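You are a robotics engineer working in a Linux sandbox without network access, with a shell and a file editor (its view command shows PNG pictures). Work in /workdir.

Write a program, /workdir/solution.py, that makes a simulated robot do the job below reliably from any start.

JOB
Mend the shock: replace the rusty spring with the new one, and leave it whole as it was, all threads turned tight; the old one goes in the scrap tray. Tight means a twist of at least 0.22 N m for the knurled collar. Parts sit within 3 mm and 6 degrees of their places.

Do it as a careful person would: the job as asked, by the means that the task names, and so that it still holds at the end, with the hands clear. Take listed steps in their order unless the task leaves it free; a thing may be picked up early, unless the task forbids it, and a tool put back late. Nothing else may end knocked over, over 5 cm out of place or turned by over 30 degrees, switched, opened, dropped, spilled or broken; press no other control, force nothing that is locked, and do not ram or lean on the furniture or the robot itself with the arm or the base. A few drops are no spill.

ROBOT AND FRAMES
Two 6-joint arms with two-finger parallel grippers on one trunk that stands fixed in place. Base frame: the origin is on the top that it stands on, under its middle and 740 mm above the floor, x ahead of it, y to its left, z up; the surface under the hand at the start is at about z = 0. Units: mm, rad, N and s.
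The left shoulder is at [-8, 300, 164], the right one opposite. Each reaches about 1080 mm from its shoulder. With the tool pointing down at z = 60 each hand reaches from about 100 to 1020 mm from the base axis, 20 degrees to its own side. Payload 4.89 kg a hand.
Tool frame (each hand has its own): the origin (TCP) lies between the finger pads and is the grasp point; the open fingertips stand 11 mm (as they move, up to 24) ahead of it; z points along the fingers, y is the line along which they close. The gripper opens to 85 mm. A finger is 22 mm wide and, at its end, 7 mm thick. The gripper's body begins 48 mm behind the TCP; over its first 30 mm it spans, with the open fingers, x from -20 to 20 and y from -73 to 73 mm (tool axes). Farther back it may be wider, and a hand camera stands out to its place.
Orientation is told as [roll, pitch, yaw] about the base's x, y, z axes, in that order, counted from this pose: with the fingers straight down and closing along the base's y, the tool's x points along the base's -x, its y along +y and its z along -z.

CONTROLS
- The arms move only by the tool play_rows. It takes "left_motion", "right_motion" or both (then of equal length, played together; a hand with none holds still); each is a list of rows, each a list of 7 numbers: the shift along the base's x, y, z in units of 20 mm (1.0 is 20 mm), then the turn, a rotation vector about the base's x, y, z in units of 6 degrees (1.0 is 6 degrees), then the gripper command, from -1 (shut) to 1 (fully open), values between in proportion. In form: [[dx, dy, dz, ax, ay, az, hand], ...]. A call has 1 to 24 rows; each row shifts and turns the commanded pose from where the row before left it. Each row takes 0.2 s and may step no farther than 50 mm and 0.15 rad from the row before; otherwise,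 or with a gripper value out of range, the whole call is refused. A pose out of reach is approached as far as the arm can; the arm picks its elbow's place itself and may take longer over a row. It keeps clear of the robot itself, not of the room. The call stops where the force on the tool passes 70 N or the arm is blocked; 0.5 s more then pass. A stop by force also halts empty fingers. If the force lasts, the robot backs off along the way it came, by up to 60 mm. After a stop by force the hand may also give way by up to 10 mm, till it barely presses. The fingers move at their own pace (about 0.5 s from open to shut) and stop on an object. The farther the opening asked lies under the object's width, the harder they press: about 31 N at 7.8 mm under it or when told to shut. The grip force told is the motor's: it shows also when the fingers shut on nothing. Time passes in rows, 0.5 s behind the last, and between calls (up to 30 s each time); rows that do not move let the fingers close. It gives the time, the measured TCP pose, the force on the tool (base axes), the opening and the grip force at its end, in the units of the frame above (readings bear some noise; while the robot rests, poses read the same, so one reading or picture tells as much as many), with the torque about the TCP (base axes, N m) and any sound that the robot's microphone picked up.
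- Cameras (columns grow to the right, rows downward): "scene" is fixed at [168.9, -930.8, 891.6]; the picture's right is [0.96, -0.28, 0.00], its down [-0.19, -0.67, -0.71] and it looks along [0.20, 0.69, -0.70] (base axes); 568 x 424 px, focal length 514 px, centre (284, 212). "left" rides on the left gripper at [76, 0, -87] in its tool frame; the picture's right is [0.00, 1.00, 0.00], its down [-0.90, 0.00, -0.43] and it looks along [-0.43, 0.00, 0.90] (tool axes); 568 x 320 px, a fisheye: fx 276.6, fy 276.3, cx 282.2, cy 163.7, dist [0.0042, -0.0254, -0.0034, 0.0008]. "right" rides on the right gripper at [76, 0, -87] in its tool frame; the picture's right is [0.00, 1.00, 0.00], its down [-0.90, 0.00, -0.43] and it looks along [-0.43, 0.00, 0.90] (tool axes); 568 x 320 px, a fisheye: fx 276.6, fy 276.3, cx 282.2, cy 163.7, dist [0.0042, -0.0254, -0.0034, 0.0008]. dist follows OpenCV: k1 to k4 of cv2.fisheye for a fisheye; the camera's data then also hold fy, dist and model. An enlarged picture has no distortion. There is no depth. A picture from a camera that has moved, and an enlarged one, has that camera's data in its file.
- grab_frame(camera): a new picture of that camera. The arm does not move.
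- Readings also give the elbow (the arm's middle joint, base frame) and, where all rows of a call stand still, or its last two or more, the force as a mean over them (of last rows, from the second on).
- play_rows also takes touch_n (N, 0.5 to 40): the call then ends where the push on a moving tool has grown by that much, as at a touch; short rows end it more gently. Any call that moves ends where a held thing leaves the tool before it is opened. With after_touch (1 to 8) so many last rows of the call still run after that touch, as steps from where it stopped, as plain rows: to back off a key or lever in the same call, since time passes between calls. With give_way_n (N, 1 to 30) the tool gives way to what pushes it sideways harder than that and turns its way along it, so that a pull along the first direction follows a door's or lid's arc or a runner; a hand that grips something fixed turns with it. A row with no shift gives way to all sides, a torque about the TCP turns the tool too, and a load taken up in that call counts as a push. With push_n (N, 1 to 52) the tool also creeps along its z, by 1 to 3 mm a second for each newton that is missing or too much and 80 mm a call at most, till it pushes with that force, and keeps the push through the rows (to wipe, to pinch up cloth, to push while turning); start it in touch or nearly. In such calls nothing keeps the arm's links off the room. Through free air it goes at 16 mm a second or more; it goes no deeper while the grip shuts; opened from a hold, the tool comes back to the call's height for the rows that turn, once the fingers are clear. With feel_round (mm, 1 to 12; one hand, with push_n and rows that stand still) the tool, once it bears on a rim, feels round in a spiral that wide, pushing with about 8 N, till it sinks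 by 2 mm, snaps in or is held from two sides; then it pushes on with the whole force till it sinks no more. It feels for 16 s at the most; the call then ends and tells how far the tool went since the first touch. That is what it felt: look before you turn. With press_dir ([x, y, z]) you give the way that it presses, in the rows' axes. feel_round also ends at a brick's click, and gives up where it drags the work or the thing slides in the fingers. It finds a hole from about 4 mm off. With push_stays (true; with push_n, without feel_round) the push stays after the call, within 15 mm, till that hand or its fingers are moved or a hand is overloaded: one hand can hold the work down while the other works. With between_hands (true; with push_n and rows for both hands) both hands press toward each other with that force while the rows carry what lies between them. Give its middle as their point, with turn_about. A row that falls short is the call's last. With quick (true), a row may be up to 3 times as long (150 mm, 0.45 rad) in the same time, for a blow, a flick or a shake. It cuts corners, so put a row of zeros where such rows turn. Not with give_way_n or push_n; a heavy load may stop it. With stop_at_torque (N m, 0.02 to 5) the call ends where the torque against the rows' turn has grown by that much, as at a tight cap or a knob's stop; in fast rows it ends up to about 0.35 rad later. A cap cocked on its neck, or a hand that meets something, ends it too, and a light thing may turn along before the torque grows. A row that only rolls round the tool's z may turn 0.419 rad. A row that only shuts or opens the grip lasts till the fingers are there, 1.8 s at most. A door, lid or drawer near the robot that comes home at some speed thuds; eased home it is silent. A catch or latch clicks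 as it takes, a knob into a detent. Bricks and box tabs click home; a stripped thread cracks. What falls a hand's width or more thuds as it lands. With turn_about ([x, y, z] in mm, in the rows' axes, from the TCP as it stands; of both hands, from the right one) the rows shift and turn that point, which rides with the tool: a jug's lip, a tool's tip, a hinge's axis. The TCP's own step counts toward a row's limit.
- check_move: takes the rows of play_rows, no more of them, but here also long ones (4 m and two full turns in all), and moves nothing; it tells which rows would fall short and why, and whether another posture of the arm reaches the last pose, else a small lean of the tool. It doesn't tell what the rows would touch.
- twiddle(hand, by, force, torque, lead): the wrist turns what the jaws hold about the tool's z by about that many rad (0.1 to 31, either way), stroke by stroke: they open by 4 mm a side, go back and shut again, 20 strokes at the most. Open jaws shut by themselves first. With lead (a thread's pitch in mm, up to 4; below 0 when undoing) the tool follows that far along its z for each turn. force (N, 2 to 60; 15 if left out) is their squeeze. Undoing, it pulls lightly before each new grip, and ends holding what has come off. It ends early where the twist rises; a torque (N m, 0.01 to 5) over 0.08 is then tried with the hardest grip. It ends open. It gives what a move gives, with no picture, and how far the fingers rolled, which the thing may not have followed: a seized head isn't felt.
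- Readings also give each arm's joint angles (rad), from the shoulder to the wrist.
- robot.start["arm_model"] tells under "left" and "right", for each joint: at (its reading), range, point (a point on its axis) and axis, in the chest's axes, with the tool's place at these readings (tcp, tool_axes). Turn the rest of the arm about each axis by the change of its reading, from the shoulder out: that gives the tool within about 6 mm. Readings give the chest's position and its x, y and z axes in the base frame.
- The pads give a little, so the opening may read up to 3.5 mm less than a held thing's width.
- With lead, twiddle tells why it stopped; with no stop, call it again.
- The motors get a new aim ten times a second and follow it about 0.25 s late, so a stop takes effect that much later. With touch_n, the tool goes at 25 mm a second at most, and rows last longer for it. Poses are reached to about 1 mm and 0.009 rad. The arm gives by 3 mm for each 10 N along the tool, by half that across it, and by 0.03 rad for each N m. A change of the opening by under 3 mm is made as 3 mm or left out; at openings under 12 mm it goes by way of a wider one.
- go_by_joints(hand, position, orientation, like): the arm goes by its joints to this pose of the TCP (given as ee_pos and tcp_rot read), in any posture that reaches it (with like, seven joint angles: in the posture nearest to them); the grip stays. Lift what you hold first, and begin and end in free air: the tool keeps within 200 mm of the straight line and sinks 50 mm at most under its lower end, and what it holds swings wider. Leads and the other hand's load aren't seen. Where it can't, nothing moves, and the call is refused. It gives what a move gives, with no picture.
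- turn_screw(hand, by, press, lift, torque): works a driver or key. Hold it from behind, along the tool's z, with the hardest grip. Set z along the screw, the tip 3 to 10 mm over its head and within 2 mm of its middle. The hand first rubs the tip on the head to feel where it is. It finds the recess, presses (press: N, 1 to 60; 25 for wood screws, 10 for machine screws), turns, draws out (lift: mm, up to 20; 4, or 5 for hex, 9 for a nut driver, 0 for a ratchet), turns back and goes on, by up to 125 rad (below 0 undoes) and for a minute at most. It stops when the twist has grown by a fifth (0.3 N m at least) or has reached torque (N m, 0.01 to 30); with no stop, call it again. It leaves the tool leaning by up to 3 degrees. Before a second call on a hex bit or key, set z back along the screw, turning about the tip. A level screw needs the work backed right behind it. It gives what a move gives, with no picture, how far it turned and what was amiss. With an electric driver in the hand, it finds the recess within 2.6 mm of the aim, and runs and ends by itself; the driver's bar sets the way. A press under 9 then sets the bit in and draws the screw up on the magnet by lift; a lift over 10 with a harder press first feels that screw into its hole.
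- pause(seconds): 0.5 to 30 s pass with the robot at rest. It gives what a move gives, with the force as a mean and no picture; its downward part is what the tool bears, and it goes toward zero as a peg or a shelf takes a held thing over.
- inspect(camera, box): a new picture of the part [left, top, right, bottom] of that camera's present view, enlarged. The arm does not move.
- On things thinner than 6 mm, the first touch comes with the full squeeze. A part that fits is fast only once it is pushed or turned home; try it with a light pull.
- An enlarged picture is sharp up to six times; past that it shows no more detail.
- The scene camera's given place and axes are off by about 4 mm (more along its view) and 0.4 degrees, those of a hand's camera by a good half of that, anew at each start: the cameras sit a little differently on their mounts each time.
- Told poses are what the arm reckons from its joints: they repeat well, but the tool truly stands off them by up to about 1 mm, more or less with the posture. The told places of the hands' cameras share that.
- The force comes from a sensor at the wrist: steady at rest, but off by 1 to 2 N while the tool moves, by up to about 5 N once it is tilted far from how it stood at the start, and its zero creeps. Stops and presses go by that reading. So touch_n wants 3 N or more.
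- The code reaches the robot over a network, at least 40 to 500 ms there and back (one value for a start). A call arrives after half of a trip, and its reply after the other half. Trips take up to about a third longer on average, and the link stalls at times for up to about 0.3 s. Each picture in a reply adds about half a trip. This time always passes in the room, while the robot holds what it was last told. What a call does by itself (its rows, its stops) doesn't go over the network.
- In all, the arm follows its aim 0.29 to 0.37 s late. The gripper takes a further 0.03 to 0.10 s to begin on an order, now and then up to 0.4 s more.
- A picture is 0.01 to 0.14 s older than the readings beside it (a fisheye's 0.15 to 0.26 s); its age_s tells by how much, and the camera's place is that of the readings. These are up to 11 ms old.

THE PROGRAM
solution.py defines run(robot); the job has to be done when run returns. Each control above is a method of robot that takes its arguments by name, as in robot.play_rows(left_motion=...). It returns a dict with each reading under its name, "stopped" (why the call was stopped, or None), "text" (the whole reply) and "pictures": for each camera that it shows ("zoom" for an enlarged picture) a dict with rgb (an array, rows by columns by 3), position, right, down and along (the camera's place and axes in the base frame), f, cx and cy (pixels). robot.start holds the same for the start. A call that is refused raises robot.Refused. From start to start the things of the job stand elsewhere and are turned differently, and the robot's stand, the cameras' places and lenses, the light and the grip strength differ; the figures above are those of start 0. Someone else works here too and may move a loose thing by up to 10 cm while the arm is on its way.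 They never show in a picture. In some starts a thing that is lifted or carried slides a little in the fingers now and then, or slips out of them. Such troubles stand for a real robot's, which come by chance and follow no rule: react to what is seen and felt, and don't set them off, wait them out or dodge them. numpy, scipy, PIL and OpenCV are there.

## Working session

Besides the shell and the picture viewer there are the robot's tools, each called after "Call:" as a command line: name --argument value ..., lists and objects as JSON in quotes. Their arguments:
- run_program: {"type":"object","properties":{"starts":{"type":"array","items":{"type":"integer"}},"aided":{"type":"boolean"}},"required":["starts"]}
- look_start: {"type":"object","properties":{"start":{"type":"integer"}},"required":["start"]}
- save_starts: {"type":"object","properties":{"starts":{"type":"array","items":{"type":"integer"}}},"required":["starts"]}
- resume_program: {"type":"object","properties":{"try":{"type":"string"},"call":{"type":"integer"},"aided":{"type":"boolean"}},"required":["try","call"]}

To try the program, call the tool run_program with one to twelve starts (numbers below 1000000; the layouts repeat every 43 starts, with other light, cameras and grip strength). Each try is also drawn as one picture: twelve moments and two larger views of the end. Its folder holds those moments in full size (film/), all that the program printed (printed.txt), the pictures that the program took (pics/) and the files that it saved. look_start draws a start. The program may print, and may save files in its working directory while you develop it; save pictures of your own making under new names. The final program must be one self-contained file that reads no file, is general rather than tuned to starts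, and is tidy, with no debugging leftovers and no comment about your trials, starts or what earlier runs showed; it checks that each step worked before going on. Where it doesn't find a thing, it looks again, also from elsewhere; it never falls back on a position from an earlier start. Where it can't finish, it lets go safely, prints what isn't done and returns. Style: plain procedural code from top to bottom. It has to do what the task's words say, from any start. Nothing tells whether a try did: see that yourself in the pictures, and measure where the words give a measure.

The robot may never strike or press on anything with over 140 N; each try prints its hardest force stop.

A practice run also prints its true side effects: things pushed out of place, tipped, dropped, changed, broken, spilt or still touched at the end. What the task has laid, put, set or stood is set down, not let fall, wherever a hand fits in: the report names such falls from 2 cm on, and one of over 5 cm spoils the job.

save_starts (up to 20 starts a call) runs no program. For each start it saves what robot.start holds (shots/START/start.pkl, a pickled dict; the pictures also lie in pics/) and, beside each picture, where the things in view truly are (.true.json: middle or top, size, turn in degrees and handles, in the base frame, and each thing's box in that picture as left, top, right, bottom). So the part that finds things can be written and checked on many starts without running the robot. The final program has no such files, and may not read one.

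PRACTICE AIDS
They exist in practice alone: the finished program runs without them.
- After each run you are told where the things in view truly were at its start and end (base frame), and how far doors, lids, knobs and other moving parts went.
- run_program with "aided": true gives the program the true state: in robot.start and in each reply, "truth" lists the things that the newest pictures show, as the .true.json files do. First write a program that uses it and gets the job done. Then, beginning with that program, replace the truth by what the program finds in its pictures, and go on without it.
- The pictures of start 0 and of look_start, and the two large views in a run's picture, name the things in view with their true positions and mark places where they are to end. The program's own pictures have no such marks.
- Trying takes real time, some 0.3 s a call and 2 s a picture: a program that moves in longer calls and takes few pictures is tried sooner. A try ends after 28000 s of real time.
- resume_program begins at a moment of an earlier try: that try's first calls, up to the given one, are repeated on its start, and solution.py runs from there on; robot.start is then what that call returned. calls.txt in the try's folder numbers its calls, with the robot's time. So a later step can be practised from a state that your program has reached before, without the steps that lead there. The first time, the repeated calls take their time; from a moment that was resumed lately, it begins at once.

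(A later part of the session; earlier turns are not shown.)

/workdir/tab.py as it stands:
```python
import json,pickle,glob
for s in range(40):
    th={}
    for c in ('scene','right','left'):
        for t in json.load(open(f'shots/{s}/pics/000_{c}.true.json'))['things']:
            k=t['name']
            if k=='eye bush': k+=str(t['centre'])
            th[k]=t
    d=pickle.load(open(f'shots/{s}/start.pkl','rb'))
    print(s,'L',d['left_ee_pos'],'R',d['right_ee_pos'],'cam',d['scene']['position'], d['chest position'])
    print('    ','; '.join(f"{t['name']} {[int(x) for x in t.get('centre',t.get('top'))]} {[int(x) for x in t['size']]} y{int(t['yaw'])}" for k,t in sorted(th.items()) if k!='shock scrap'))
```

View /workdir/pics/sheet0.png

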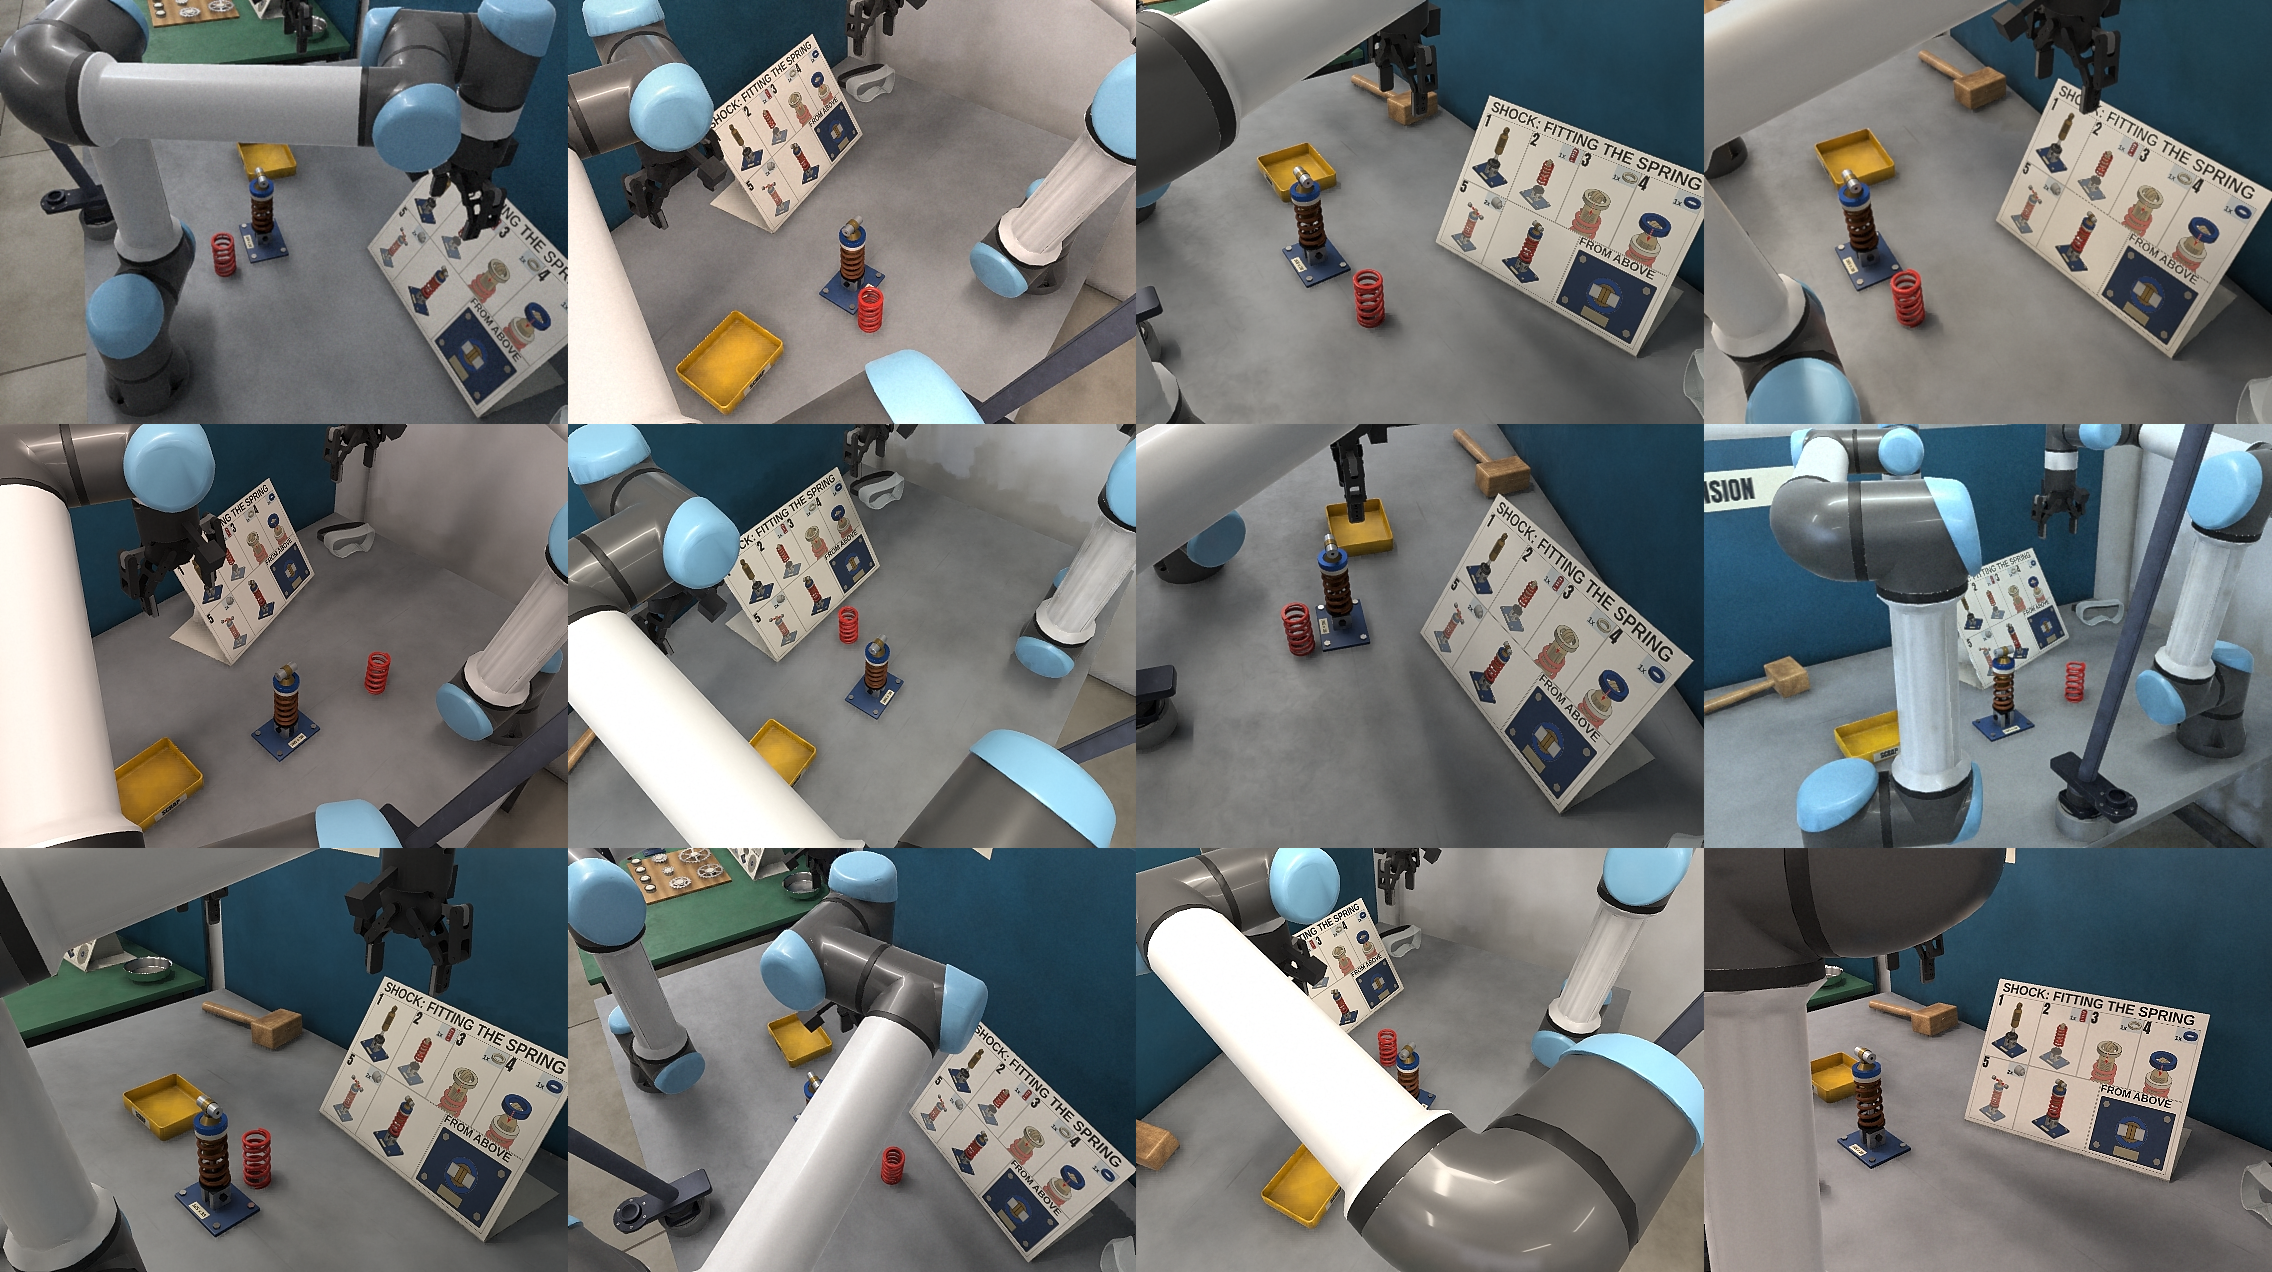

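```bash
cd /workdir; python3 - <<'E'
import pickle
d=pickle.load(open('shots/0/start.pkl','rb'))
print(d.keys(), d['pictures'].keys())
E
sed -i "s/d\['scene'\]\['position'\]/d['pictures']['scene']['position']/" tab.py; python3 tab.py
```

```text
dict_keys(['stopped', 'text', 't', 'left_ee_pos', 'left_tcp_rot', 'left_wrist_force', 'left_wrist_torque', 'left_grip_width', 'left_finger_force', 'left_joint angles', 'left_elbow', 'right_ee_pos', 'right_tcp_rot', 'right_wrist_force', 'right_wrist_torque', 'right_grip_width', 'right_finger_force', 'right_joint angles', 'right_elbow', 'chest position', 'chest axes', 'pictures', 'arm_model']) dict_keys(['scene', 'right', 'left'])
0 L [473.9, 31.5, 394.9] R [547.9, -498.0, 375.6] cam [ 168.9 -930.8  891.6] [0.0, -0.1, 163.8]
     eye bush [350, -139, 195] [19, 19, 21] y90; eye bush [350, -161, 195] [19, 19, 21] y90; knurled collar [350, -150, 166] [51, 48, 12] y-90; leaflet [684, -441, 133] [420, 193, 265] y-86; new spring [249, -208, 48] [52, 52, 97] y82; nylon washer [350, -150, 155] [50, 48, 9] y-90; rusty spring [350, -150, 104] [52, 52, 97] y-90; scrap tray [430, 130, 18] [160, 130, 35] y-90
1 L [464.6, 97.2, 399.4] R [441.5, -346.2, 456.7] cam [-38.2 394.3 947.2] [-0.1, 0.0, 164.1]
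     eye bush [350, -139, 195] [19, 19, 21] y90; eye bush [350, -161, 195] [19, 19, 21] y90; knurled collar [350, -150, 166] [51, 48, 12] y-90; new spring [270, -98, 48] [52, 52, 97] y18; nylon washer [350, -150, 155] [50, 48, 9] y-90; rusty spring [350, -150, 104] [52, 52, 97] y-90; scrap tray [430, 130, 18] [160, 130, 35] y-90
2 L [564.4, 442.6, 391.7] R [465.2, -94.7, 378.2] cam [  82.6 -748.3  758.7] [0.0, -0.1, 164.0]
     eye bush [350, 39, 195] [19, 19, 21] y90; eye bush [350, 61, 195] [19, 19, 21] y90; knurled collar [350, 50, 166] [51, 48, 12] y-90; leaflet [721, -206, 133] [420, 193, 265] y-74; new spring [371, -132, 48] [52, 52, 97] y128; nylon washer [350, 50, 155] [50, 48, 9] y-90; rusty spring [350, 50, 104] [52, 52, 97] y-90; scrap tray [430, 330, 18] [160, 130, 35] y-90; wooden mallet [790, 550, 30] [307, 115, 61] y-82
3 L [461.7, 107.3, 409.7] R [468.3, -308.9, 440.3] cam [  77.  -798.6  818.2] [0.1, -0.1, 164.1]
     eye bush [250, -39, 195] [19, 19, 21] y90; eye bush [250, -61, 195] [19, 19, 21] y90; knurled collar [250, -50, 166] [51, 48, 12] y-90; leaflet [643, -266, 133] [420, 193, 265] y-79; new spring [266, -205, 48] [52, 52, 97] y-119; nylon washer [250, -50, 155] [50, 48, 9] y-90; rusty spring [250, -50, 104] [52, 52, 97] y-90; scrap tray [330, 230, 18] [160, 130, 35] y-90
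4 L [364.3, 134.1, 476.2] R [458.3, -323.8, 469.5] cam [-133.3  414.   923.4] [-0.0, 0.1, 164.1]
     eye bush [350, -39, 195] [19, 19, 21] y90; eye bush [350, -61, 195] [19, 19, 21] y90; knurled collar [350, -50, 166] [51, 48, 12] y-90; new spring [305, -290, 48] [52, 52, 97] y93; nylon washer [350, -50, 155] [50, 48, 9] y-90; rusty spring [350, -50, 104] [52, 52, 97] y-90
5 L [515.7, 220.3, 425.4] R [537.1, -291.8, 409.3] cam [ 74.3 426.3 969.3] [0.0, -0.1, 163.9]
     eye bush [350, -39, 195] [19, 19, 21] y90; eye bush [350, -61, 195] [19, 19, 21] y90; knurled collar [350, -50, 166] [51, 48, 12] y-90; leaflet [671, -200, 133] [420, 193, 265] y-94; new spring [492, -147, 48] [52, 52, 97] y-57; nylon washer [350, -50, 155] [50, 48, 9] y-90; rusty spring [350, -50, 104] [52, 52, 97] y-90; scrap tray [430, 230, 18] [160, 130, 35] y-90
6 L [350.9, 437.9, 466.9] R [383.1, 60.4, 346.0] cam [ 308.7 -644.8  818.4] [-0.0, 0.0, 163.9]
     eye bush [350, 139, 195] [19, 19, 21] y90; eye bush [350, 161, 195] [19, 19, 21] y90; knurled collar [350, 150, 166] [51, 48, 12] y-90; leaflet [641, -83, 133] [420, 193, 265] y-74; new spring [270, 112, 48] [52, 52, 97] y41; nylon washer [350, 150, 155] [50, 48, 9] y-90; rusty spring [350, 150, 104] [52, 52, 97] y-90
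7 L [459.0, 121.0, 392.7] R [481.4, -288.5, 405.8] cam [-629.8  575.5  756.5] [-0.0, 0.0, 164.1]
     eye bush [350, -39, 195] [19, 19, 21] y90; eye bush [350, -61, 195] [19, 19, 21] y90; knurled collar [350, -50, 166] [51, 48, 12] y-90; leaflet [677, -260, 133] [420, 193, 265] y-70; new spring [365, -274, 48] [52, 52, 97] y94; nylon washer [350, -50, 155] [50, 48, 9] y-90; rusty spring [350, -50, 104] [52, 52, 97] y-90; scrap tray [430, 230, 18] [160, 130, 35] y-90
8 L [473.6, 41.2, 427.3] R [487.9, -375.9, 436.7] cam [ -37.  -764.9  689. ] [-0.1, -0.0, 163.9]
     eye bush [350, -139, 195] [19, 19, 21] y90; eye bush [350, -161, 195] [19, 19, 21] y90; knurled collar [350, -150, 166] [51, 48, 12] y-90; leaflet [731, -289, 133] [420, 193, 265] y-97; new spring [438, -147, 48] [52, 52, 97] y-139; nylon washer [350, -150, 155] [50, 48, 9] y-90; rusty spring [350, -150, 104] [52, 52, 97] y-90; scrap tray [430, 130, 18] [160, 130, 35] y-90
9 L [573.3, 415.1, 379.8] R [376.7, -94.2, 446.7] cam [ 124.6 -511.6 1006.7] [-0.1, 0.2, 164.0]
     eye bush [350, 39, 195] [19, 19, 21] y90; eye bush [350, 61, 195] [19, 19, 21] y90; knurled collar [350, 50, 166] [51, 48, 12] y-90; new spring [436, -142, 48] [52, 52, 97] y2; nylon washer [350, 50, 155] [50, 48, 9] y-90; rusty spring [350, 50, 104] [52, 52, 97] y-90; scrap tray [430, 330, 18] [160, 130, 35] y-90; wooden mallet [790, 550, 30] [307, 115, 61] y-82
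10 L [444.7, 165.8, 424.7] R [511.9, -314.4, 401.8] cam [ 13.3 530.5 859.7] [0.1, -0.0, 163.9]
     eye bush [350, -39, 195] [19, 19, 21] y90; eye bush [350, -61, 195] [19, 19, 21] y90; knurled collar [350, -50, 166] [51, 48, 12] y-90; leaflet [722, -266, 133] [420, 193, 265] y-98; new spring [476, -164, 48] [52, 52, 97] y-67; nylon washer [350, -50, 155] [50, 48, 9] y-90; rusty spring [350, -50, 104] [52, 52, 97] y-90; scrap tray [430, 230, 18] [160, 130, 35] y-90
11 L [409.1, 443.5, 371.4] R [385.4, 49.9, 367.2] cam [-122.5 -672.3  623.6] [0.1, -0.1, 163.9]
     eye bush [350, 139, 195] [19, 19, 21] y90; eye bush [350, 161, 195] [19, 19, 21] y90; knurled collar [350, 150, 166] [51, 48, 12] y-90; leaflet [695, -67, 133] [420, 193, 265] y-72; new spring [195, 125, 48] [52, 52, 97] y-81; nylon washer [350, 150, 155] [50, 48, 9] y-90; rusty spring [350, 150, 104] [52, 52, 97] y-90; scrap tray [430, 430, 18] [160, 130, 35] y-90
12 L [441.5, 175.2, 433.0] R [489.4, -274.3, 371.6] cam [ 64.  715.9 678.2] [0.1, 0.1, 164.0]
     eye bush [250, -39, 195] [19, 19, 21] y90; eye bush [250, -61, 195] [19, 19, 21] y90; knurled collar [250, -50, 166] [51, 48, 12] y-90; leaflet [532, -303, 133] [420, 193, 265] y-102; new spring [213, -148, 48] [52, 52, 97] y75; nylon washer [250, -50, 155] [50, 48, 9] y-90; rusty spring [250, -50, 104] [52, 52, 97] y-90; scrap tray [330, 230, 18] [160, 130, 35] y-90
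13 L [474.3, 14.2, 446.3] R [499.7, -452.3, 391.5] cam [-118.3 -710.4  748.7] [-0.0, 0.1, 163.9]
     eye bush [350, -139, 195] [19, 19, 21] y90; eye bush [350, -161, 195] [19, 19, 21] y90; knurled collar [350, -150, 166] [51, 48, 12] y-90; leaflet [589, -289, 133] [420, 193, 265] y-96; new spring [303, -272, 48] [52, 52, 97] y6; nylon washer [350, -150, 155] [50, 48, 9] y-90; rusty spring [350, -150, 104] [52, 52, 97] y-90
14 L [477.0, 462.5, 404.4] R [470.0, -67.0, 420.1] cam [  3.9 802.  775.9] [0.1, -0.1, 163.9]
     eye bush [250, 39, 195] [19, 19, 21] y90; eye bush [250, 61, 195] [19, 19, 21] y90; knurled collar [250, 50, 166] [51, 48, 12] y-90; leaflet [489, -159, 133] [420, 193, 265] y-96; new spring [255, -86, 48] [52, 52, 97] y-42; nylon washer [250, 50, 155] [50, 48, 9] y-90; rusty spring [250, 50, 104] [52, 52, 97] y-90; scrap tray [330, 330, 18] [160, 130, 35] y-90; wooden mallet [690, 550, 30] [307, 115, 61] y-82
15 L [502.0, 251.6, 371.0] R [464.1, -97.9, 409.5] cam [-474.1  458.8  740.3] [-0.2, -0.1, 164.1]
     eye bush [300, -11, 195] [19, 19, 21] y90; eye bush [300, 11, 195] [19, 19, 21] y90; knurled collar [300, 0, 166] [51, 48, 12] y-90; leaflet [565, -257, 133] [420, 193, 265] y-81; new spring [153, -61, 48] [52, 52, 97] y12; nylon washer [300, 0, 155] [50, 48, 9] y-90; rusty spring [300, 0, 104] [52, 52, 97] y-90; scrap tray [380, 280, 18] [160, 130, 35] y-90
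16 L [474.0, 29.2, 436.3] R [474.1, -372.0, 463.1] cam [ -89.5 -669.   784.9] [-0.1, 0.1, 164.0]
     eye bush [350, -139, 195] [19, 19, 21] y90; eye bush [350, -161, 195] [19, 19, 21] y90; knurled collar [350, -150, 166] [51, 48, 12] y-90; leaflet [657, -313, 133] [420, 193, 265] y-108; new spring [257, -161, 48] [52, 52, 97] y70; nylon washer [350, -150, 155] [50, 48, 9] y-90; rusty spring [350, -150, 104] [52, 52, 97] y-90; scrap tray [430, 130, 18] [160, 130, 35] y-90
17 L [529.9, 184.9, 373.7] R [485.6, -281.2, 431.1] cam [  14.  -728.6  700.9] [-0.2, 0.0, 164.0]
     eye bush [350, -39, 195] [19, 19, 21] y90; eye bush [350, -61, 195] [19, 19, 21] y90; knurled collar [350, -50, 166] [51, 48, 12] y-90; leaflet [692, -211, 133] [420, 193, 265] y-93; new spring [493, -125, 48] [52, 52, 97] y-158; nylon washer [350, -50, 155] [50, 48, 9] y-90; rusty spring [350, -50, 104] [52, 52, 97] y-90; scrap tray [430, 230, 18] [160, 130, 35] y-90
18 L [406.9, 245.1, 472.2] R [461.5, -110.6, 412.3] cam [  11.  -458.2  950.5] [0.1, -0.2, 163.9]
     eye bush [350, -11, 195] [19, 19, 21] y90; eye bush [350, 11, 195] [19, 19, 21] y90; knurled collar [350, 0, 166] [51, 48, 12] y-90; leaflet [641, -163, 133] [420, 193, 265] y-97; new spring [267, -91, 48] [52, 52, 97] y108; nylon washer [350, 0, 155] [50, 48, 9] y-90; rusty spring [350, 0, 104] [52, 52, 97] y-90
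19 L [474.8, 17.2, 388.4] R [416.4, -375.7, 378.2] cam [-191.2 -783.1  718.2] [-0.2, 0.0, 164.0]
     eye bush [350, -139, 195] [19, 19, 21] y90; eye bush [350, -161, 195] [19, 19, 21] y90; knurled collar [350, -150, 166] [51, 48, 12] y-90; leaflet [585, -412, 133] [420, 193, 265] y-111; new spring [194, -213, 48] [52, 52, 97] y79; nylon washer [350, -150, 155] [50, 48, 9] y-90; rusty spring [350, -150, 104] [52, 52, 97] y-90; scrap tray [430, 130, 18] [160, 130, 35] y-90
20 L [519.5, 212.3, 410.9] R [501.9, -250.7, 406.7] cam [ -46.9 -703.3  723. ] [-0.1, 0.0, 164.1]
     eye bush [350, -39, 195] [19, 19, 21] y90; eye bush [350, -61, 195] [19, 19, 21] y90; knurled collar [350, -50, 166] [51, 48, 12] y-90; leaflet [648, -205, 133] [420, 193, 265] y-74; new spring [429, -183, 48] [52, 52, 97] y162; nylon washer [350, -50, 155] [50, 48, 9] y-90; rusty spring [350, -50, 104] [52, 52, 97] y-90; scrap tray [430, 230, 18] [160, 130, 35] y-90
21 L [458.5, 122.7, 406.2] R [560.3, -363.4, 375.4] cam [ -17.2 -767.9  855.7] [0.1, 0.0, 164.0]
     eye bush [350, -139, 195] [19, 19, 21] y90; eye bush [350, -161, 195] [19, 19, 21] y90; knurled collar [350, -150, 166] [51, 48, 12] y-90; leaflet [620, -391, 133] [420, 193, 265] y-85; new spring [359, -64, 48] [52, 52, 97] y94; nylon washer [350, -150, 155] [50, 48, 9] y-90; rusty spring [350, -150, 104] [52, 52, 97] y-90; scrap tray [430, 130, 18] [160, 130, 35] y-90
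22 L [474.8, 0.8, 400.7] R [414.8, -377.8, 424.7] cam [  91.3 -835.   810.5] [0.1, 0.0, 164.0]
     eye bush [350, -139, 195] [19, 19, 21] y90; eye bush [350, -161, 195] [19, 19, 21] y90; knurled collar [350, -150, 166] [51, 48, 12] y-90; new spring [238, -382, 48] [52, 52, 97] y147; nylon washer [350, -150, 155] [50, 48, 9] y-90; rusty spring [350, -150, 104] [52, 52, 97] y-90; scrap tray [430, 130, 18] [160, 130, 35] y-90
23 L [580.1, 266.4, 376.0] R [580.4, -350.1, 375.1] cam [-182.6  366.   982. ] [-0.1, 0.2, 164.1]
     eye bush [250, -39, 195] [19, 19, 21] y90; eye bush [250, -61, 195] [19, 19, 21] y90; knurled collar [250, -50, 166] [51, 48, 12] y-90; leaflet [550, -186, 133] [420, 193, 265] y-88; new spring [159, -107, 48] [52, 52, 97] y-56; nylon washer [250, -50, 155] [50, 48, 9] y-90; rusty spring [250, -50, 104] [52, 52, 97] y-90; scrap tray [330, 230, 18] [160, 130, 35] y-90; wooden mallet [690, 450, 30] [307, 115, 61] y-82
24 L [413.0, 524.2, 475.2] R [472.2, 51.3, 427.6] cam [ 293.8 -650.8  698.7] [0.1, 0.2, 163.8]
     eye bush [350, 139, 195] [19, 19, 21] y90; eye bush [350, 161, 195] [19, 19, 21] y90; knurled collar [350, 150, 166] [51, 48, 12] y-90; leaflet [733, -28, 133] [420, 193, 265] y-84; new spring [405, 60, 48] [52, 52, 97] y-42; nylon washer [350, 150, 155] [50, 48, 9] y-90; rusty spring [350, 150, 104] [52, 52, 97] y-90
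25 L [532.1, 178.2, 372.5] R [501.4, -251.1, 418.0] cam [ 167.6 -845.6  804.7] [-0.0, 0.0, 163.9]
     eye bush [250, -39, 195] [19, 19, 21] y90; eye bush [250, -61, 195] [19, 19, 21] y90; knurled collar [250, -50, 166] [51, 48, 12] y-90; leaflet [532, -323, 133] [420, 193, 265] y-73; new spring [289, -266, 48] [52, 52, 97] y-37; nylon washer [250, -50, 155] [50, 48, 9] y-90; rusty spring [250, -50, 104] [52, 52, 97] y-90; scrap tray [330, 230, 18] [160, 130, 35] y-90; wooden mallet [690, 450, 30] [307, 115, 61] y-82
26 L [465.1, 541.1, 421.0] R [382.8, 64.8, 454.3] cam [-141.2  770.1  784.6] [0.2, -0.1, 164.0]
     eye bush [350, 139, 195] [19, 19, 21] y90; eye bush [350, 161, 195] [19, 19, 21] y90; knurled collar [350, 150, 166] [51, 48, 12] y-90; new spring [395, 282, 48] [52, 52, 97] y-175; nylon washer [350, 150, 155] [50, 48, 9] y-90; rusty spring [350, 150, 104] [52, 52, 97] y-90; scrap tray [430, 430, 18] [160, 130, 35] y-90
27 L [560.4, 7.0, 380.9] R [410.9, -381.3, 444.2] cam [  84.4 -723.6  817.5] [0.0, -0.0, 164.0]
     eye bush [200, -111, 195] [19, 19, 21] y90; eye bush [200, -89, 195] [19, 19, 21] y90; knurled collar [200, -100, 166] [51, 48, 12] y-90; leaflet [507, -251, 133] [420, 193, 265] y-80; new spring [197, -306, 48] [52, 52, 97] y166; nylon washer [200, -100, 155] [50, 48, 9] y-90; rusty spring [200, -100, 104] [52, 52, 97] y-90
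28 L [462.4, 107.0, 378.6] R [461.0, -319.7, 456.8] cam [-63.6 411.8 988.3] [-0.1, -0.0, 164.0]
     eye bush [250, -39, 195] [19, 19, 21] y90; eye bush [250, -61, 195] [19, 19, 21] y90; knurled collar [250, -50, 166] [51, 48, 12] y-90; leaflet [650, -211, 133] [420, 193, 265] y-90; new spring [404, -264, 48] [52, 52, 97] y167; nylon washer [250, -50, 155] [50, 48, 9] y-90; rusty spring [250, -50, 104] [52, 52, 97] y-90; scrap tray [330, 230, 18] [160, 130, 35] y-90
29 L [501.2, 358.1, 420.7] R [379.8, -82.2, 430.4] cam [-197.6 1005.3  923. ] [-0.1, 0.1, 164.0]
     eye bush [250, 39, 195] [19, 19, 21] y90; eye bush [250, 61, 195] [19, 19, 21] y90; knurled collar [250, 50, 166] [51, 48, 12] y-90; leaflet [495, -132, 133] [420, 193, 265] y-94; new spring [208, -137, 48] [52, 52, 97] y-162; nylon washer [250, 50, 155] [50, 48, 9] y-90; rusty spring [250, 50, 104] [52, 52, 97] y-90; scrap tray [330, 330, 18] [160, 130, 35] y-90
30 L [554.2, 373.8, 390.5] R [377.2, -91.4, 474.9] cam [ 236.1 -698.9  831.7] [0.1, 0.0, 164.0]
     eye bush [250, 39, 195] [19, 19, 21] y90; eye bush [250, 61, 195] [19, 19, 21] y90; knurled collar [250, 50, 166] [51, 48, 12] y-90; leaflet [571, -175, 133] [420, 193, 265] y-73; new spring [290, -112, 48] [52, 52, 97] y-140; nylon washer [250, 50, 155] [50, 48, 9] y-90; rusty spring [250, 50, 104] [52, 52, 97] y-90; scrap tray [330, 330, 18] [160, 130, 35] y-90; wooden mallet [690, 550, 30] [307, 115, 61] y-82
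31 L [387.7, 405.9, 455.6] R [474.7, -4.3, 418.7] cam [201.3 847.  687.5] [0.1, -0.0, 163.9]
     eye bush [250, 39, 195] [19, 19, 21] y90; eye bush [250, 61, 195] [19, 19, 21] y90; knurled collar [250, 50, 166] [51, 48, 12] y-90; leaflet [559, -97, 133] [420, 193, 265] y-108; new spring [171, 46, 48] [52, 52, 97] y41; nylon washer [250, 50, 155] [50, 48, 9] y-90; rusty spring [250, 50, 104] [52, 52, 97] y-90
32 L [474.6, 0.7, 425.1] R [415.3, -447.6, 468.9] cam [  37.3 -816.   786.3] [-0.1, 0.0, 163.9]
     eye bush [350, -139, 195] [19, 19, 21] y90; eye bush [350, -161, 195] [19, 19, 21] y90; knurled collar [350, -150, 166] [51, 48, 12] y-90; new spring [353, -268, 48] [52, 52, 97] y161; nylon washer [350, -150, 155] [50, 48, 9] y-90; rusty spring [350, -150, 104] [52, 52, 97] y-90; scrap tray [430, 130, 18] [160, 130, 35] y-90
33 L [511.9, 229.7, 411.6] R [522.8, -204.0, 407.1] cam [ 148.    -6.2 1099.2] [-0.1, -0.1, 164.0]
     eye bush [350, -39, 195] [19, 19, 21] y90; eye bush [350, -61, 195] [19, 19, 21] y90; knurled collar [350, -50, 166] [51, 48, 12] y-90; leaflet [694, -233, 133] [420, 193, 265] y-104; new spring [487, -154, 48] [52, 52, 97] y119; nylon washer [350, -50, 155] [50, 48, 9] y-90; rusty spring [350, -50, 104] [52, 52, 97] y-90; scrap tray [430, 230, 18] [160, 130, 35] y-90
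34 L [456.8, 127.4, 395.8] R [486.4, -279.7, 420.2] cam [-45.6 411.2 977.4] [-0.2, 0.2, 163.9]
     eye bush [250, -39, 195] [19, 19, 21] y90; eye bush [250, -61, 195] [19, 19, 21] y90; knurled collar [250, -50, 166] [51, 48, 12] y-90; leaflet [536, -226, 133] [420, 193, 265] y-94; new spring [198, -162, 48] [52, 52, 97] y110; nylon washer [250, -50, 155] [50, 48, 9] y-90; rusty spring [250, -50, 104] [52, 52, 97] y-90; scrap tray [330, 230, 18] [160, 130, 35] y-90
35 L [437.9, 350.6, 441.1] R [385.2, -48.1, 475.1] cam [-290.5 1017.8  843. ] [-0.2, -0.1, 164.0]
     eye bush [250, 39, 195] [19, 19, 21] y90; eye bush [250, 61, 195] [19, 19, 21] y90; knurled collar [250, 50, 166] [51, 48, 12] y-90; leaflet [471, -103, 133] [420, 193, 265] y-91; new spring [224, -89, 48] [52, 52, 97] y-130; nylon washer [250, 50, 155] [50, 48, 9] y-90; rusty spring [250, 50, 104] [52, 52, 97] y-90; scrap tray [330, 330, 18] [160, 130, 35] y-90
36 L [510.9, 231.8, 410.4] R [441.1, -176.4, 426.4] cam [ 132.5 -791.5  777. ] [-0.0, 0.0, 164.1]
     eye bush [350, -39, 195] [19, 19, 21] y90; eye bush [350, -61, 195] [19, 19, 21] y90; knurled collar [350, -50, 166] [51, 48, 12] y-90; leaflet [604, -231, 133] [420, 193, 265] y-70; new spring [291, -177, 48] [52, 52, 97] y-82; nylon washer [350, -50, 155] [50, 48, 9] y-90; rusty spring [350, -50, 104] [52, 52, 97] y-90; scrap tray [430, 230, 18] [160, 130, 35] y-90
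37 L [458.8, 121.5, 428.9] R [483.9, -284.1, 400.8] cam [ -46.1 -902.3  717.8] [-0.1, -0.0, 164.0]
     eye bush [350, -139, 195] [19, 19, 21] y90; eye bush [350, -161, 195] [19, 19, 21] y90; knurled collar [350, -150, 166] [51, 48, 12] y-90; leaflet [628, -400, 133] [420, 193, 265] y-74; new spring [368, -14, 48] [52, 52, 97] y25; nylon washer [350, -150, 155] [50, 48, 9] y-90; rusty spring [350, -150, 104] [52, 52, 97] y-90; scrap tray [430, 130, 18] [160, 130, 35] y-90
38 L [529.6, 184.8, 366.8] R [505.8, -242.6, 409.5] cam [  44.4 -669.1  780.3] [-0.1, 0.1, 163.9]
     eye bush [350, -39, 195] [19, 19, 21] y90; eye bush [350, -61, 195] [19, 19, 21] y90; knurled collar [350, -50, 166] [51, 48, 12] y-90; leaflet [603, -200, 133] [420, 193, 265] y-90; new spring [333, -161, 48] [52, 52, 97] y-52; nylon washer [350, -50, 155] [50, 48, 9] y-90; rusty spring [350, -50, 104] [52, 52, 97] y-90; scrap tray [430, 230, 18] [160, 130, 35] y-90
39 L [483.7, 284.5, 418.2] R [463.0, -106.5, 391.2] cam [ 11.5 766.1 702.4] [-0.0, -0.1, 163.9]
     eye bush [250, 39, 195] [19, 19, 21] y90; eye bush [250, 61, 195] [19, 19, 21] y90; knurled collar [250, 50, 166] [51, 48, 12] y-90; leaflet [486, -224, 133] [420, 193, 265] y-110; new spring [237, -274, 48] [52, 52, 97] y170; nylon washer [250, 50, 155] [50, 48, 9] y-90; rusty spring [250, 50, 104] [52, 52, 97] y-90; scrap tray [330, 330, 18] [160, 130, 35] y-90
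```

```bash
cd /workdir; cat > lib.py <<'E'
import numpy as np, cv2
from scipy.spatial.transform import Rotation as Rot
DOWN = np.diag([-1.0, 1.0, -1.0])
S = {}
def rpy(r, p, y): return Rot.from_euler('xyz', [r, p, y]).as_matrix() @ DOWN
def note(r):
    S['last'] = r
    return r
def pos(h): return np.array(S['last'][h + '_ee_pos'], float)
def ori(h): return rpy(*S['last'][h + '_tcp_rot'])
def rows_to(h, p, R, g, step=40, astep=0.13):
    d = np.array(p, float) - pos(h)
    w = Rot.from_matrix(R @ ori(h).T).as_rotvec()
    n = int(max(1, np.ceil(np.linalg.norm(d) / step), np.ceil(np.linalg.norm(w) / astep)))
    return [list(d / n / 20) + list(w / n / np.radians(6)) + [g]] * n
def move(h, p, R, g, step=40, **kw):
    rows = rows_to(h, p, R, g, step)
    for i in range(0, len(rows), 24):
        r = note(S['robot'].play_rows(**{h + '_motion': rows[i:i + 24]}, **kw))
        if r['stopped']: print('STOP', r['stopped']); break
    return r
def show(h, tag=''):
    r = S['last']
    print(tag, 't', r['t'], r[h + '_ee_pos'], r[h + '_tcp_rot'], 'F', r[h + '_wrist_force'], 'T', r[h + '_wrist_torque'], 'w', r[h + '_grip_width'], r[h + '_finger_force'], 'q', r[h + '_joint angles'], r['stopped'])
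def truth(r, name):
    return [t for t in r['truth'] if t['name'] == name]
E
cat > e1.py <<'E'
def run(robot):
    S['robot']=robot; note(robot.start)
    print(robot.start.keys())
    r=robot.inspect(camera='scene',box=[300,90,568,360]); print(r.keys(), r['text'])
    r=robot.inspect(camera='scene',box=[110,150,230,300])
    c=np.array([350,50,0.])
    r=move('right',[500,-206,330],rpy(0,-0.5,0),1); show('right'); print(r['text'], r['pictures'].keys())
    robot.grab_frame(camera='right')
    robot.inspect(camera='right',box=[100,0,284,160])
    robot.inspect(camera='right',box=[284,0,468,160])
    robot.inspect(camera='right',box=[100,140,284,300])
    robot.inspect(camera='right',box=[284,140,468,300])
    r=move('right',[350,50,300],rpy(0,0,0),1); show('right')
    robot.grab_frame(camera='right')
    r=move('right',[350,50,250],rpy(0,0,0),1); show('right')
    robot.grab_frame(camera='right')
    r=robot.inspect(camera='right',box=[200,100,368,268]); print({k:v for k,v in r['pictures']['zoom'].items() if k!='rgb'}, r['pictures']['zoom']['rgb'].shape)
    r=move('right',[350,-100,300],rpy(0,0,0),1); show('right')
    r=move('right',[350,-100,300],rpy(0,0,1.57),1); show('right')
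    r=move('right',[350,-20,190],rpy(0,-0.7,1.57),1); show('right')
    robot.grab_frame(camera='right')
    robot.inspect(camera='right',box=[200,60,368,228])
    r=move('right',[350,-20,300],rpy(0,0,1.57),1); show('right')
    r=move('right',[280,50,300],rpy(0,0,0),1); show('right')
    r=move('right',[280,50,190],rpy(0,-0.5,0),1); show('right')
    robot.grab_frame(camera='right')
    robot.inspect(camera='right',box=[200,60,368,228])
E
cat lib.py e1.py > solution.py
```

```text
(no output)
```

Call:
run_program --starts '[2]' --aided true

```text
start 2: the program ran to its end; ended at 21 s after 23 calls; force stops 0; side effects: none; picture: runs/004_start2/film.png
truly, at the start (base frame, mm): new spring middle [371.0, -132.0, 48.0], turned 128.0 degrees; nylon washer middle [350.0, 50.0, 155.0], turned -90.0 degrees; knurled collar middle [350.0, 50.0, 166.0], turned -90.0 degrees; eye bush middle [350.0, 61.0, 195.0], turned 90.0 degrees; eye bush middle [350.0, 39.0, 195.0], turned 90.0 degrees; rusty spring middle [350.0, 50.0, 104.0], turned -90.0 degrees; shock scrap top [430.0, 330.0, 4.0], turned -90.0 degrees; leaflet middle [721.0, -206.0, 133.0], turned -74.0 degrees; scrap tray middle [430.0, 330.0, 18.0], turned -90.0 degrees; wooden mallet middle [790.0, 550.0, 30.0], turned -82.0 degrees
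truly, at the end (base frame, mm): new spring middle [371.0, -132.0, 48.0], turned 128.0 degrees; nylon washer middle [350.0, 50.0, 155.0], turned -90.0 degrees; knurled collar middle [350.0, 50.0, 166.0], turned -90.0 degrees; eye bush middle [350.0, 61.0, 195.0], turned 90.0 degrees; eye bush middle [350.0, 39.0, 195.0], turned 90.0 degrees; rusty spring middle [350.0, 50.0, 104.0], turned -90.0 degrees; shock scrap top [430.0, 330.0, 4.0], turned -90.0 degrees; scrap tray middle [430.0, 330.0, 18.0], turned -90.0 degrees; wooden mallet middle [790.0, 550.0, 30.0], turned -82.0 degrees
 times; it has an f, cx and cy of its own
 t 1.9 [499.4, -205.9, 330.1] [-0.002, -0.501, 0.0] F [0.3, 0.8, 0.6] T [-0.14, 0.09, -0.03] w 85.1 0.1 q [0.234, -0.257, 0.0, 2.032, 2.264, 1.684, 0.206] None
t: 1.9
left_ee_pos: [564.5, 442.5, 391.6]
left_tcp_rot: [0.0, 0.0, 0.0]
left_wrist_force: [0.2, -0.1, 0.0]
left_wrist_torque: [0.01, 0.03, 0.0]
left_grip_width: 85.1
left_finger_force: 0.1
left_joint angles: [-0.314, -0.005, 0.0, 1.463, 1.456, 1.571, -0.314]
left_elbow: [60.0, 413.0, 589.1]
right_ee_pos: [499.4, -205.9, 330.1]
right_tcp_rot: [-0.002, -0.501, 0.0]
right_wrist_force: [0.3, 0.8, 0.6]
right_wrist_torque: [-0.14, 0.09, -0.03]
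right_grip_width: 85.1
right_finger_force: 0.1
right_joint angles: [0.234, -0.257, 0.0, 2.032, 2.264, 1.684, 0.206]
right_elbow: [-47.0, -437.9, 575.1]
right joints allow a turn about the tool's z of: [2.793, -3.142]
chest position: [0.0, -0.1, 164.0]
chest axes: [[1.0, -0.0001, 0.0], [0.0001, 1.0, 0.0], [0.0, 0.0, 1.0]] dict_keys([])
 t 4.8 [349.6, 50.1, 300.3] [-0.004, 0.002, -0.002] F [0.1, 0.3, 0.1] T [-0.05, 0.03, 0.0] w 85.1 0.1 q [0.773, 0.112, 0.0, 1.571, 1.679, 1.573, 0.777] None
 t 6.2 [350.8, 49.7, 249.4] [0.005, 0.002, -0.001] F [0.4, 0.6, 0.2] T [-0.09, 0.06, 0.03] w 85.1 0.1 q [0.77, 0.129, 0.0, 1.684, 1.815, 1.566, 0.771] None
{'position': array([275.1,  49.1, 335.1]), 'right': array([0.0036, 1.    , 0.005 ]), 'down': array([ 0.9032, -0.0054,  0.4291]), 'along': array([ 0.4291,  0.0029, -0.9033]), 'f': 860.3, 'cx': 277.4, 'cy': 211.3, 'age_s': 0.223} (568, 568, 3)
 t 7.9 [349.8, -99.8, 300.1] [0.003, -0.004, 0.007] F [-0.1, 0.8, 0.1] T [-0.14, 0.03, 0.02] w 85.1 0.1 q [0.518, -0.19, 0.0, 1.862, 1.676, 1.569, 0.513] None
 t 11.3 [349.9, -99.8, 299.9] [-0.004, -0.002, 1.567] F [-0.2, 1.0, 0.0] T [-0.16, 0.01, 0.01] w 85.1 0.1 q [0.52, -0.19, 0.0, 1.862, 1.677, 1.571, -1.047] None
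 t 13.3 [349.9, -20.2, 190.2] [0.005, -0.693, 1.567] F [-3.0, 1.1, -1.3] T [-0.05, -0.31, -0.28] w 85.1 0.0 q [0.34, -0.127, 0.0, 2.342, 2.484, 0.923, -1.138] None
 t 15.4 [349.5, -19.9, 300.1] [-0.005, -0.005, 1.569] F [-0.6, 0.9, -0.7] T [-0.14, -0.07, -0.01] w 85.1 0.0 q [0.668, -0.037, 0.0, 1.73, 1.7, 1.569, -0.899] None
 t 18.8 [281.2, 50.0, 299.8] [-0.002, 0.001, 0.002] F [0.4, 0.6, -0.5] T [-0.1, 0.08, 0.01] w 85.1 0.1 q [0.871, 0.031, 0.0, 1.658, 1.688, 1.571, 0.867] None
 t 20.4 [280.2, 50.3, 190.2] [0.007, -0.498, -0.002] F [0.0, 1.1, 0.6] T [-0.16, 0.03, -0.04] w 85.1 0.1 q [1.068, 0.08, 0.0, 2.058, 2.398, 1.998, 1.012] None
```

```bash
cd /workdir; ls runs/004_start2 runs/004_start2/pics; head -c 1800 runs/004_start2/printed.txt; cat runs/004_start2/calls.txt | head -8
```

```text
runs/004_start2:
calls.txt
film
film.png
pics
printed.txt
solution.py

runs/004_start2/pics:
000_left.json
000_left.png
000_right.json
000_right.png
000_scene.json
000_scene.png
001_zoom.json
001_zoom.png
002_zoom.json
002_zoom.png
004_right.json
004_right.png
005_zoom.json
005_zoom.png
006_zoom.json
006_zoom.png
007_zoom.json
007_zoom.png
008_zoom.json
008_zoom.png
010_right.json
010_right.png
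013_right.json
013_right.png
014_zoom.json
014_zoom.png
019_right.json
019_right.png
020_zoom.json
020_zoom.png
025_right.json
025_right.png
026_zoom.json
026_zoom.png
dict_keys(['stopped', 'text', 't', 'left_ee_pos', 'left_tcp_rot', 'left_wrist_force', 'left_wrist_torque', 'left_grip_width', 'left_finger_force', 'left_joint angles', 'left_elbow', 'right_ee_pos', 'right_tcp_rot', 'right_wrist_force', 'right_wrist_torque', 'right_grip_width', 'right_finger_force', 'right_joint angles', 'right_elbow', 'chest position', 'chest axes', 'truth', 'pictures', 'arm_model'])
dict_keys(['stopped', 'text', '1.57 times; it has an f, cx and cy of its own', 'truth', 'pictures']) 1.57 times; it has an f, cx and cy of its own
 t 1.9 [499.4, -205.9, 330.1] [-0.002, -0.501, 0.0] F [0.3, 0.8, 0.6] T [-0.14, 0.09, -0.03] w 85.1 0.1 q [0.234, -0.257, 0.0, 2.032, 2.264, 1.684, 0.206] None
t: 1.9
left_ee_pos: [564.5, 442.5, 391.6]
left_tcp_rot: [0.0, 0.0, 0.0]
left_wrist_force: [0.2, -0.1, 0.0]
left_wrist_torque: [0.01, 0.03, 0.0]
left_grip_width: 85.1
left_finger_force: 0.1
left_joint angles: [-0.314, -0.005, 0.0, 1.463, 1.456, 1.571, -0.314]
left_elbow: [60.0, 413.0, 589.1]
right_ee_pos: [499.4, -205.9, 330.1]
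right_tcp_rot: [-0.002, -0.501, 0.0]
right_wrist_force: [0.3, 0.8, 0.6]
right_wrist_torque: [-0.14, 0.09, -0.03]
right_grip_width: 85.1
right_finger_force: 0.1
right_joint angles: [0.234, -0.257, 0.0, 2.032, 2.264, 1.684, 0.206]
right_elbow: [-47.0, -437.9, 575.1]
right joints allow a turn about the tool's z of: [2.793, -3.142]
chest position: [0.0, -0.1, 164.0]
chest axes: [[1.0, -0.0001, 0.0], [0.0001, 1.0, 0.0], [0.0, 0.0, 1.0]] dict_keys([])
 t 4.8 [349.6, 50.1, 300.3] [-0.004, 0.002, -0.002] F [0.1, 0.3, 0.1] T [-0.05, 0.03, 0.0] w 85.1 0.1 q [0.773, 0.112, 0.0, 1.571, 1.679, 1.573, 0.777] None
 t 6.2 [350.8, 49.7, 249.4] [0.005, 0.002, -0.001] F [0.4, 0.6, 0.2] T [-0.09, 0.06, 0.03] w 85.1 0.1 q [0.77, 0.129, 0.0, 1.684, 1.815, 1.566, 0.771] No1 0.1 s inspect
2 0.2 s inspect
3 1.9 s play_rows
4 1.9 s grab_frame
5 2.0 s inspect
6 2.1 s inspect
7 2.2 s inspect
8 2.4 s inspect
```

```bash
cd /workdir; cat > mont.py <<'E'
import sys
from PIL import Image, ImageDraw
def mont(files,out,cols=3,w=568,rot=False):
    ims=[Image.open(f).convert('RGB') for f in files]
    ims=[i.resize((w,int(i.height*w/i.width)),Image.LANCZOS) for i in ims]
    if rot: ims=[i.rotate(180) for i in ims]
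    h=max(i.height for i in ims); rows=(len(ims)+cols-1)//cols
    M=Image.new('RGB',(w*cols,h*rows))
    for k,(i,f) in enumerate(zip(ims,files)):
        ImageDraw.Draw(i).text((3,3),'/'.join(f.split('/')[-3::2]),fill=(0,255,0))
        M.paste(i,(w*(k%cols),h*(k//cols)))
    M.save(out)
if __name__=='__main__':
    a=sys.argv[1:]
    mont(a[4:],a[0],int(a[1]),int(a[2]),a[3]=='r')
E
P=runs/004_start2/pics; python3 mont.py pics/a.png 2 700 r $P/008_zoom.png $P/007_zoom.png $P/006_zoom.png $P/005_zoom.png; python3 mont.py pics/b.png 3 568 r $P/014_zoom.png $P/020_zoom.png $P/026_zoom.png $P/013_right.png $P/019_right.png $P/025_right.png
```

```text
(no output)
```

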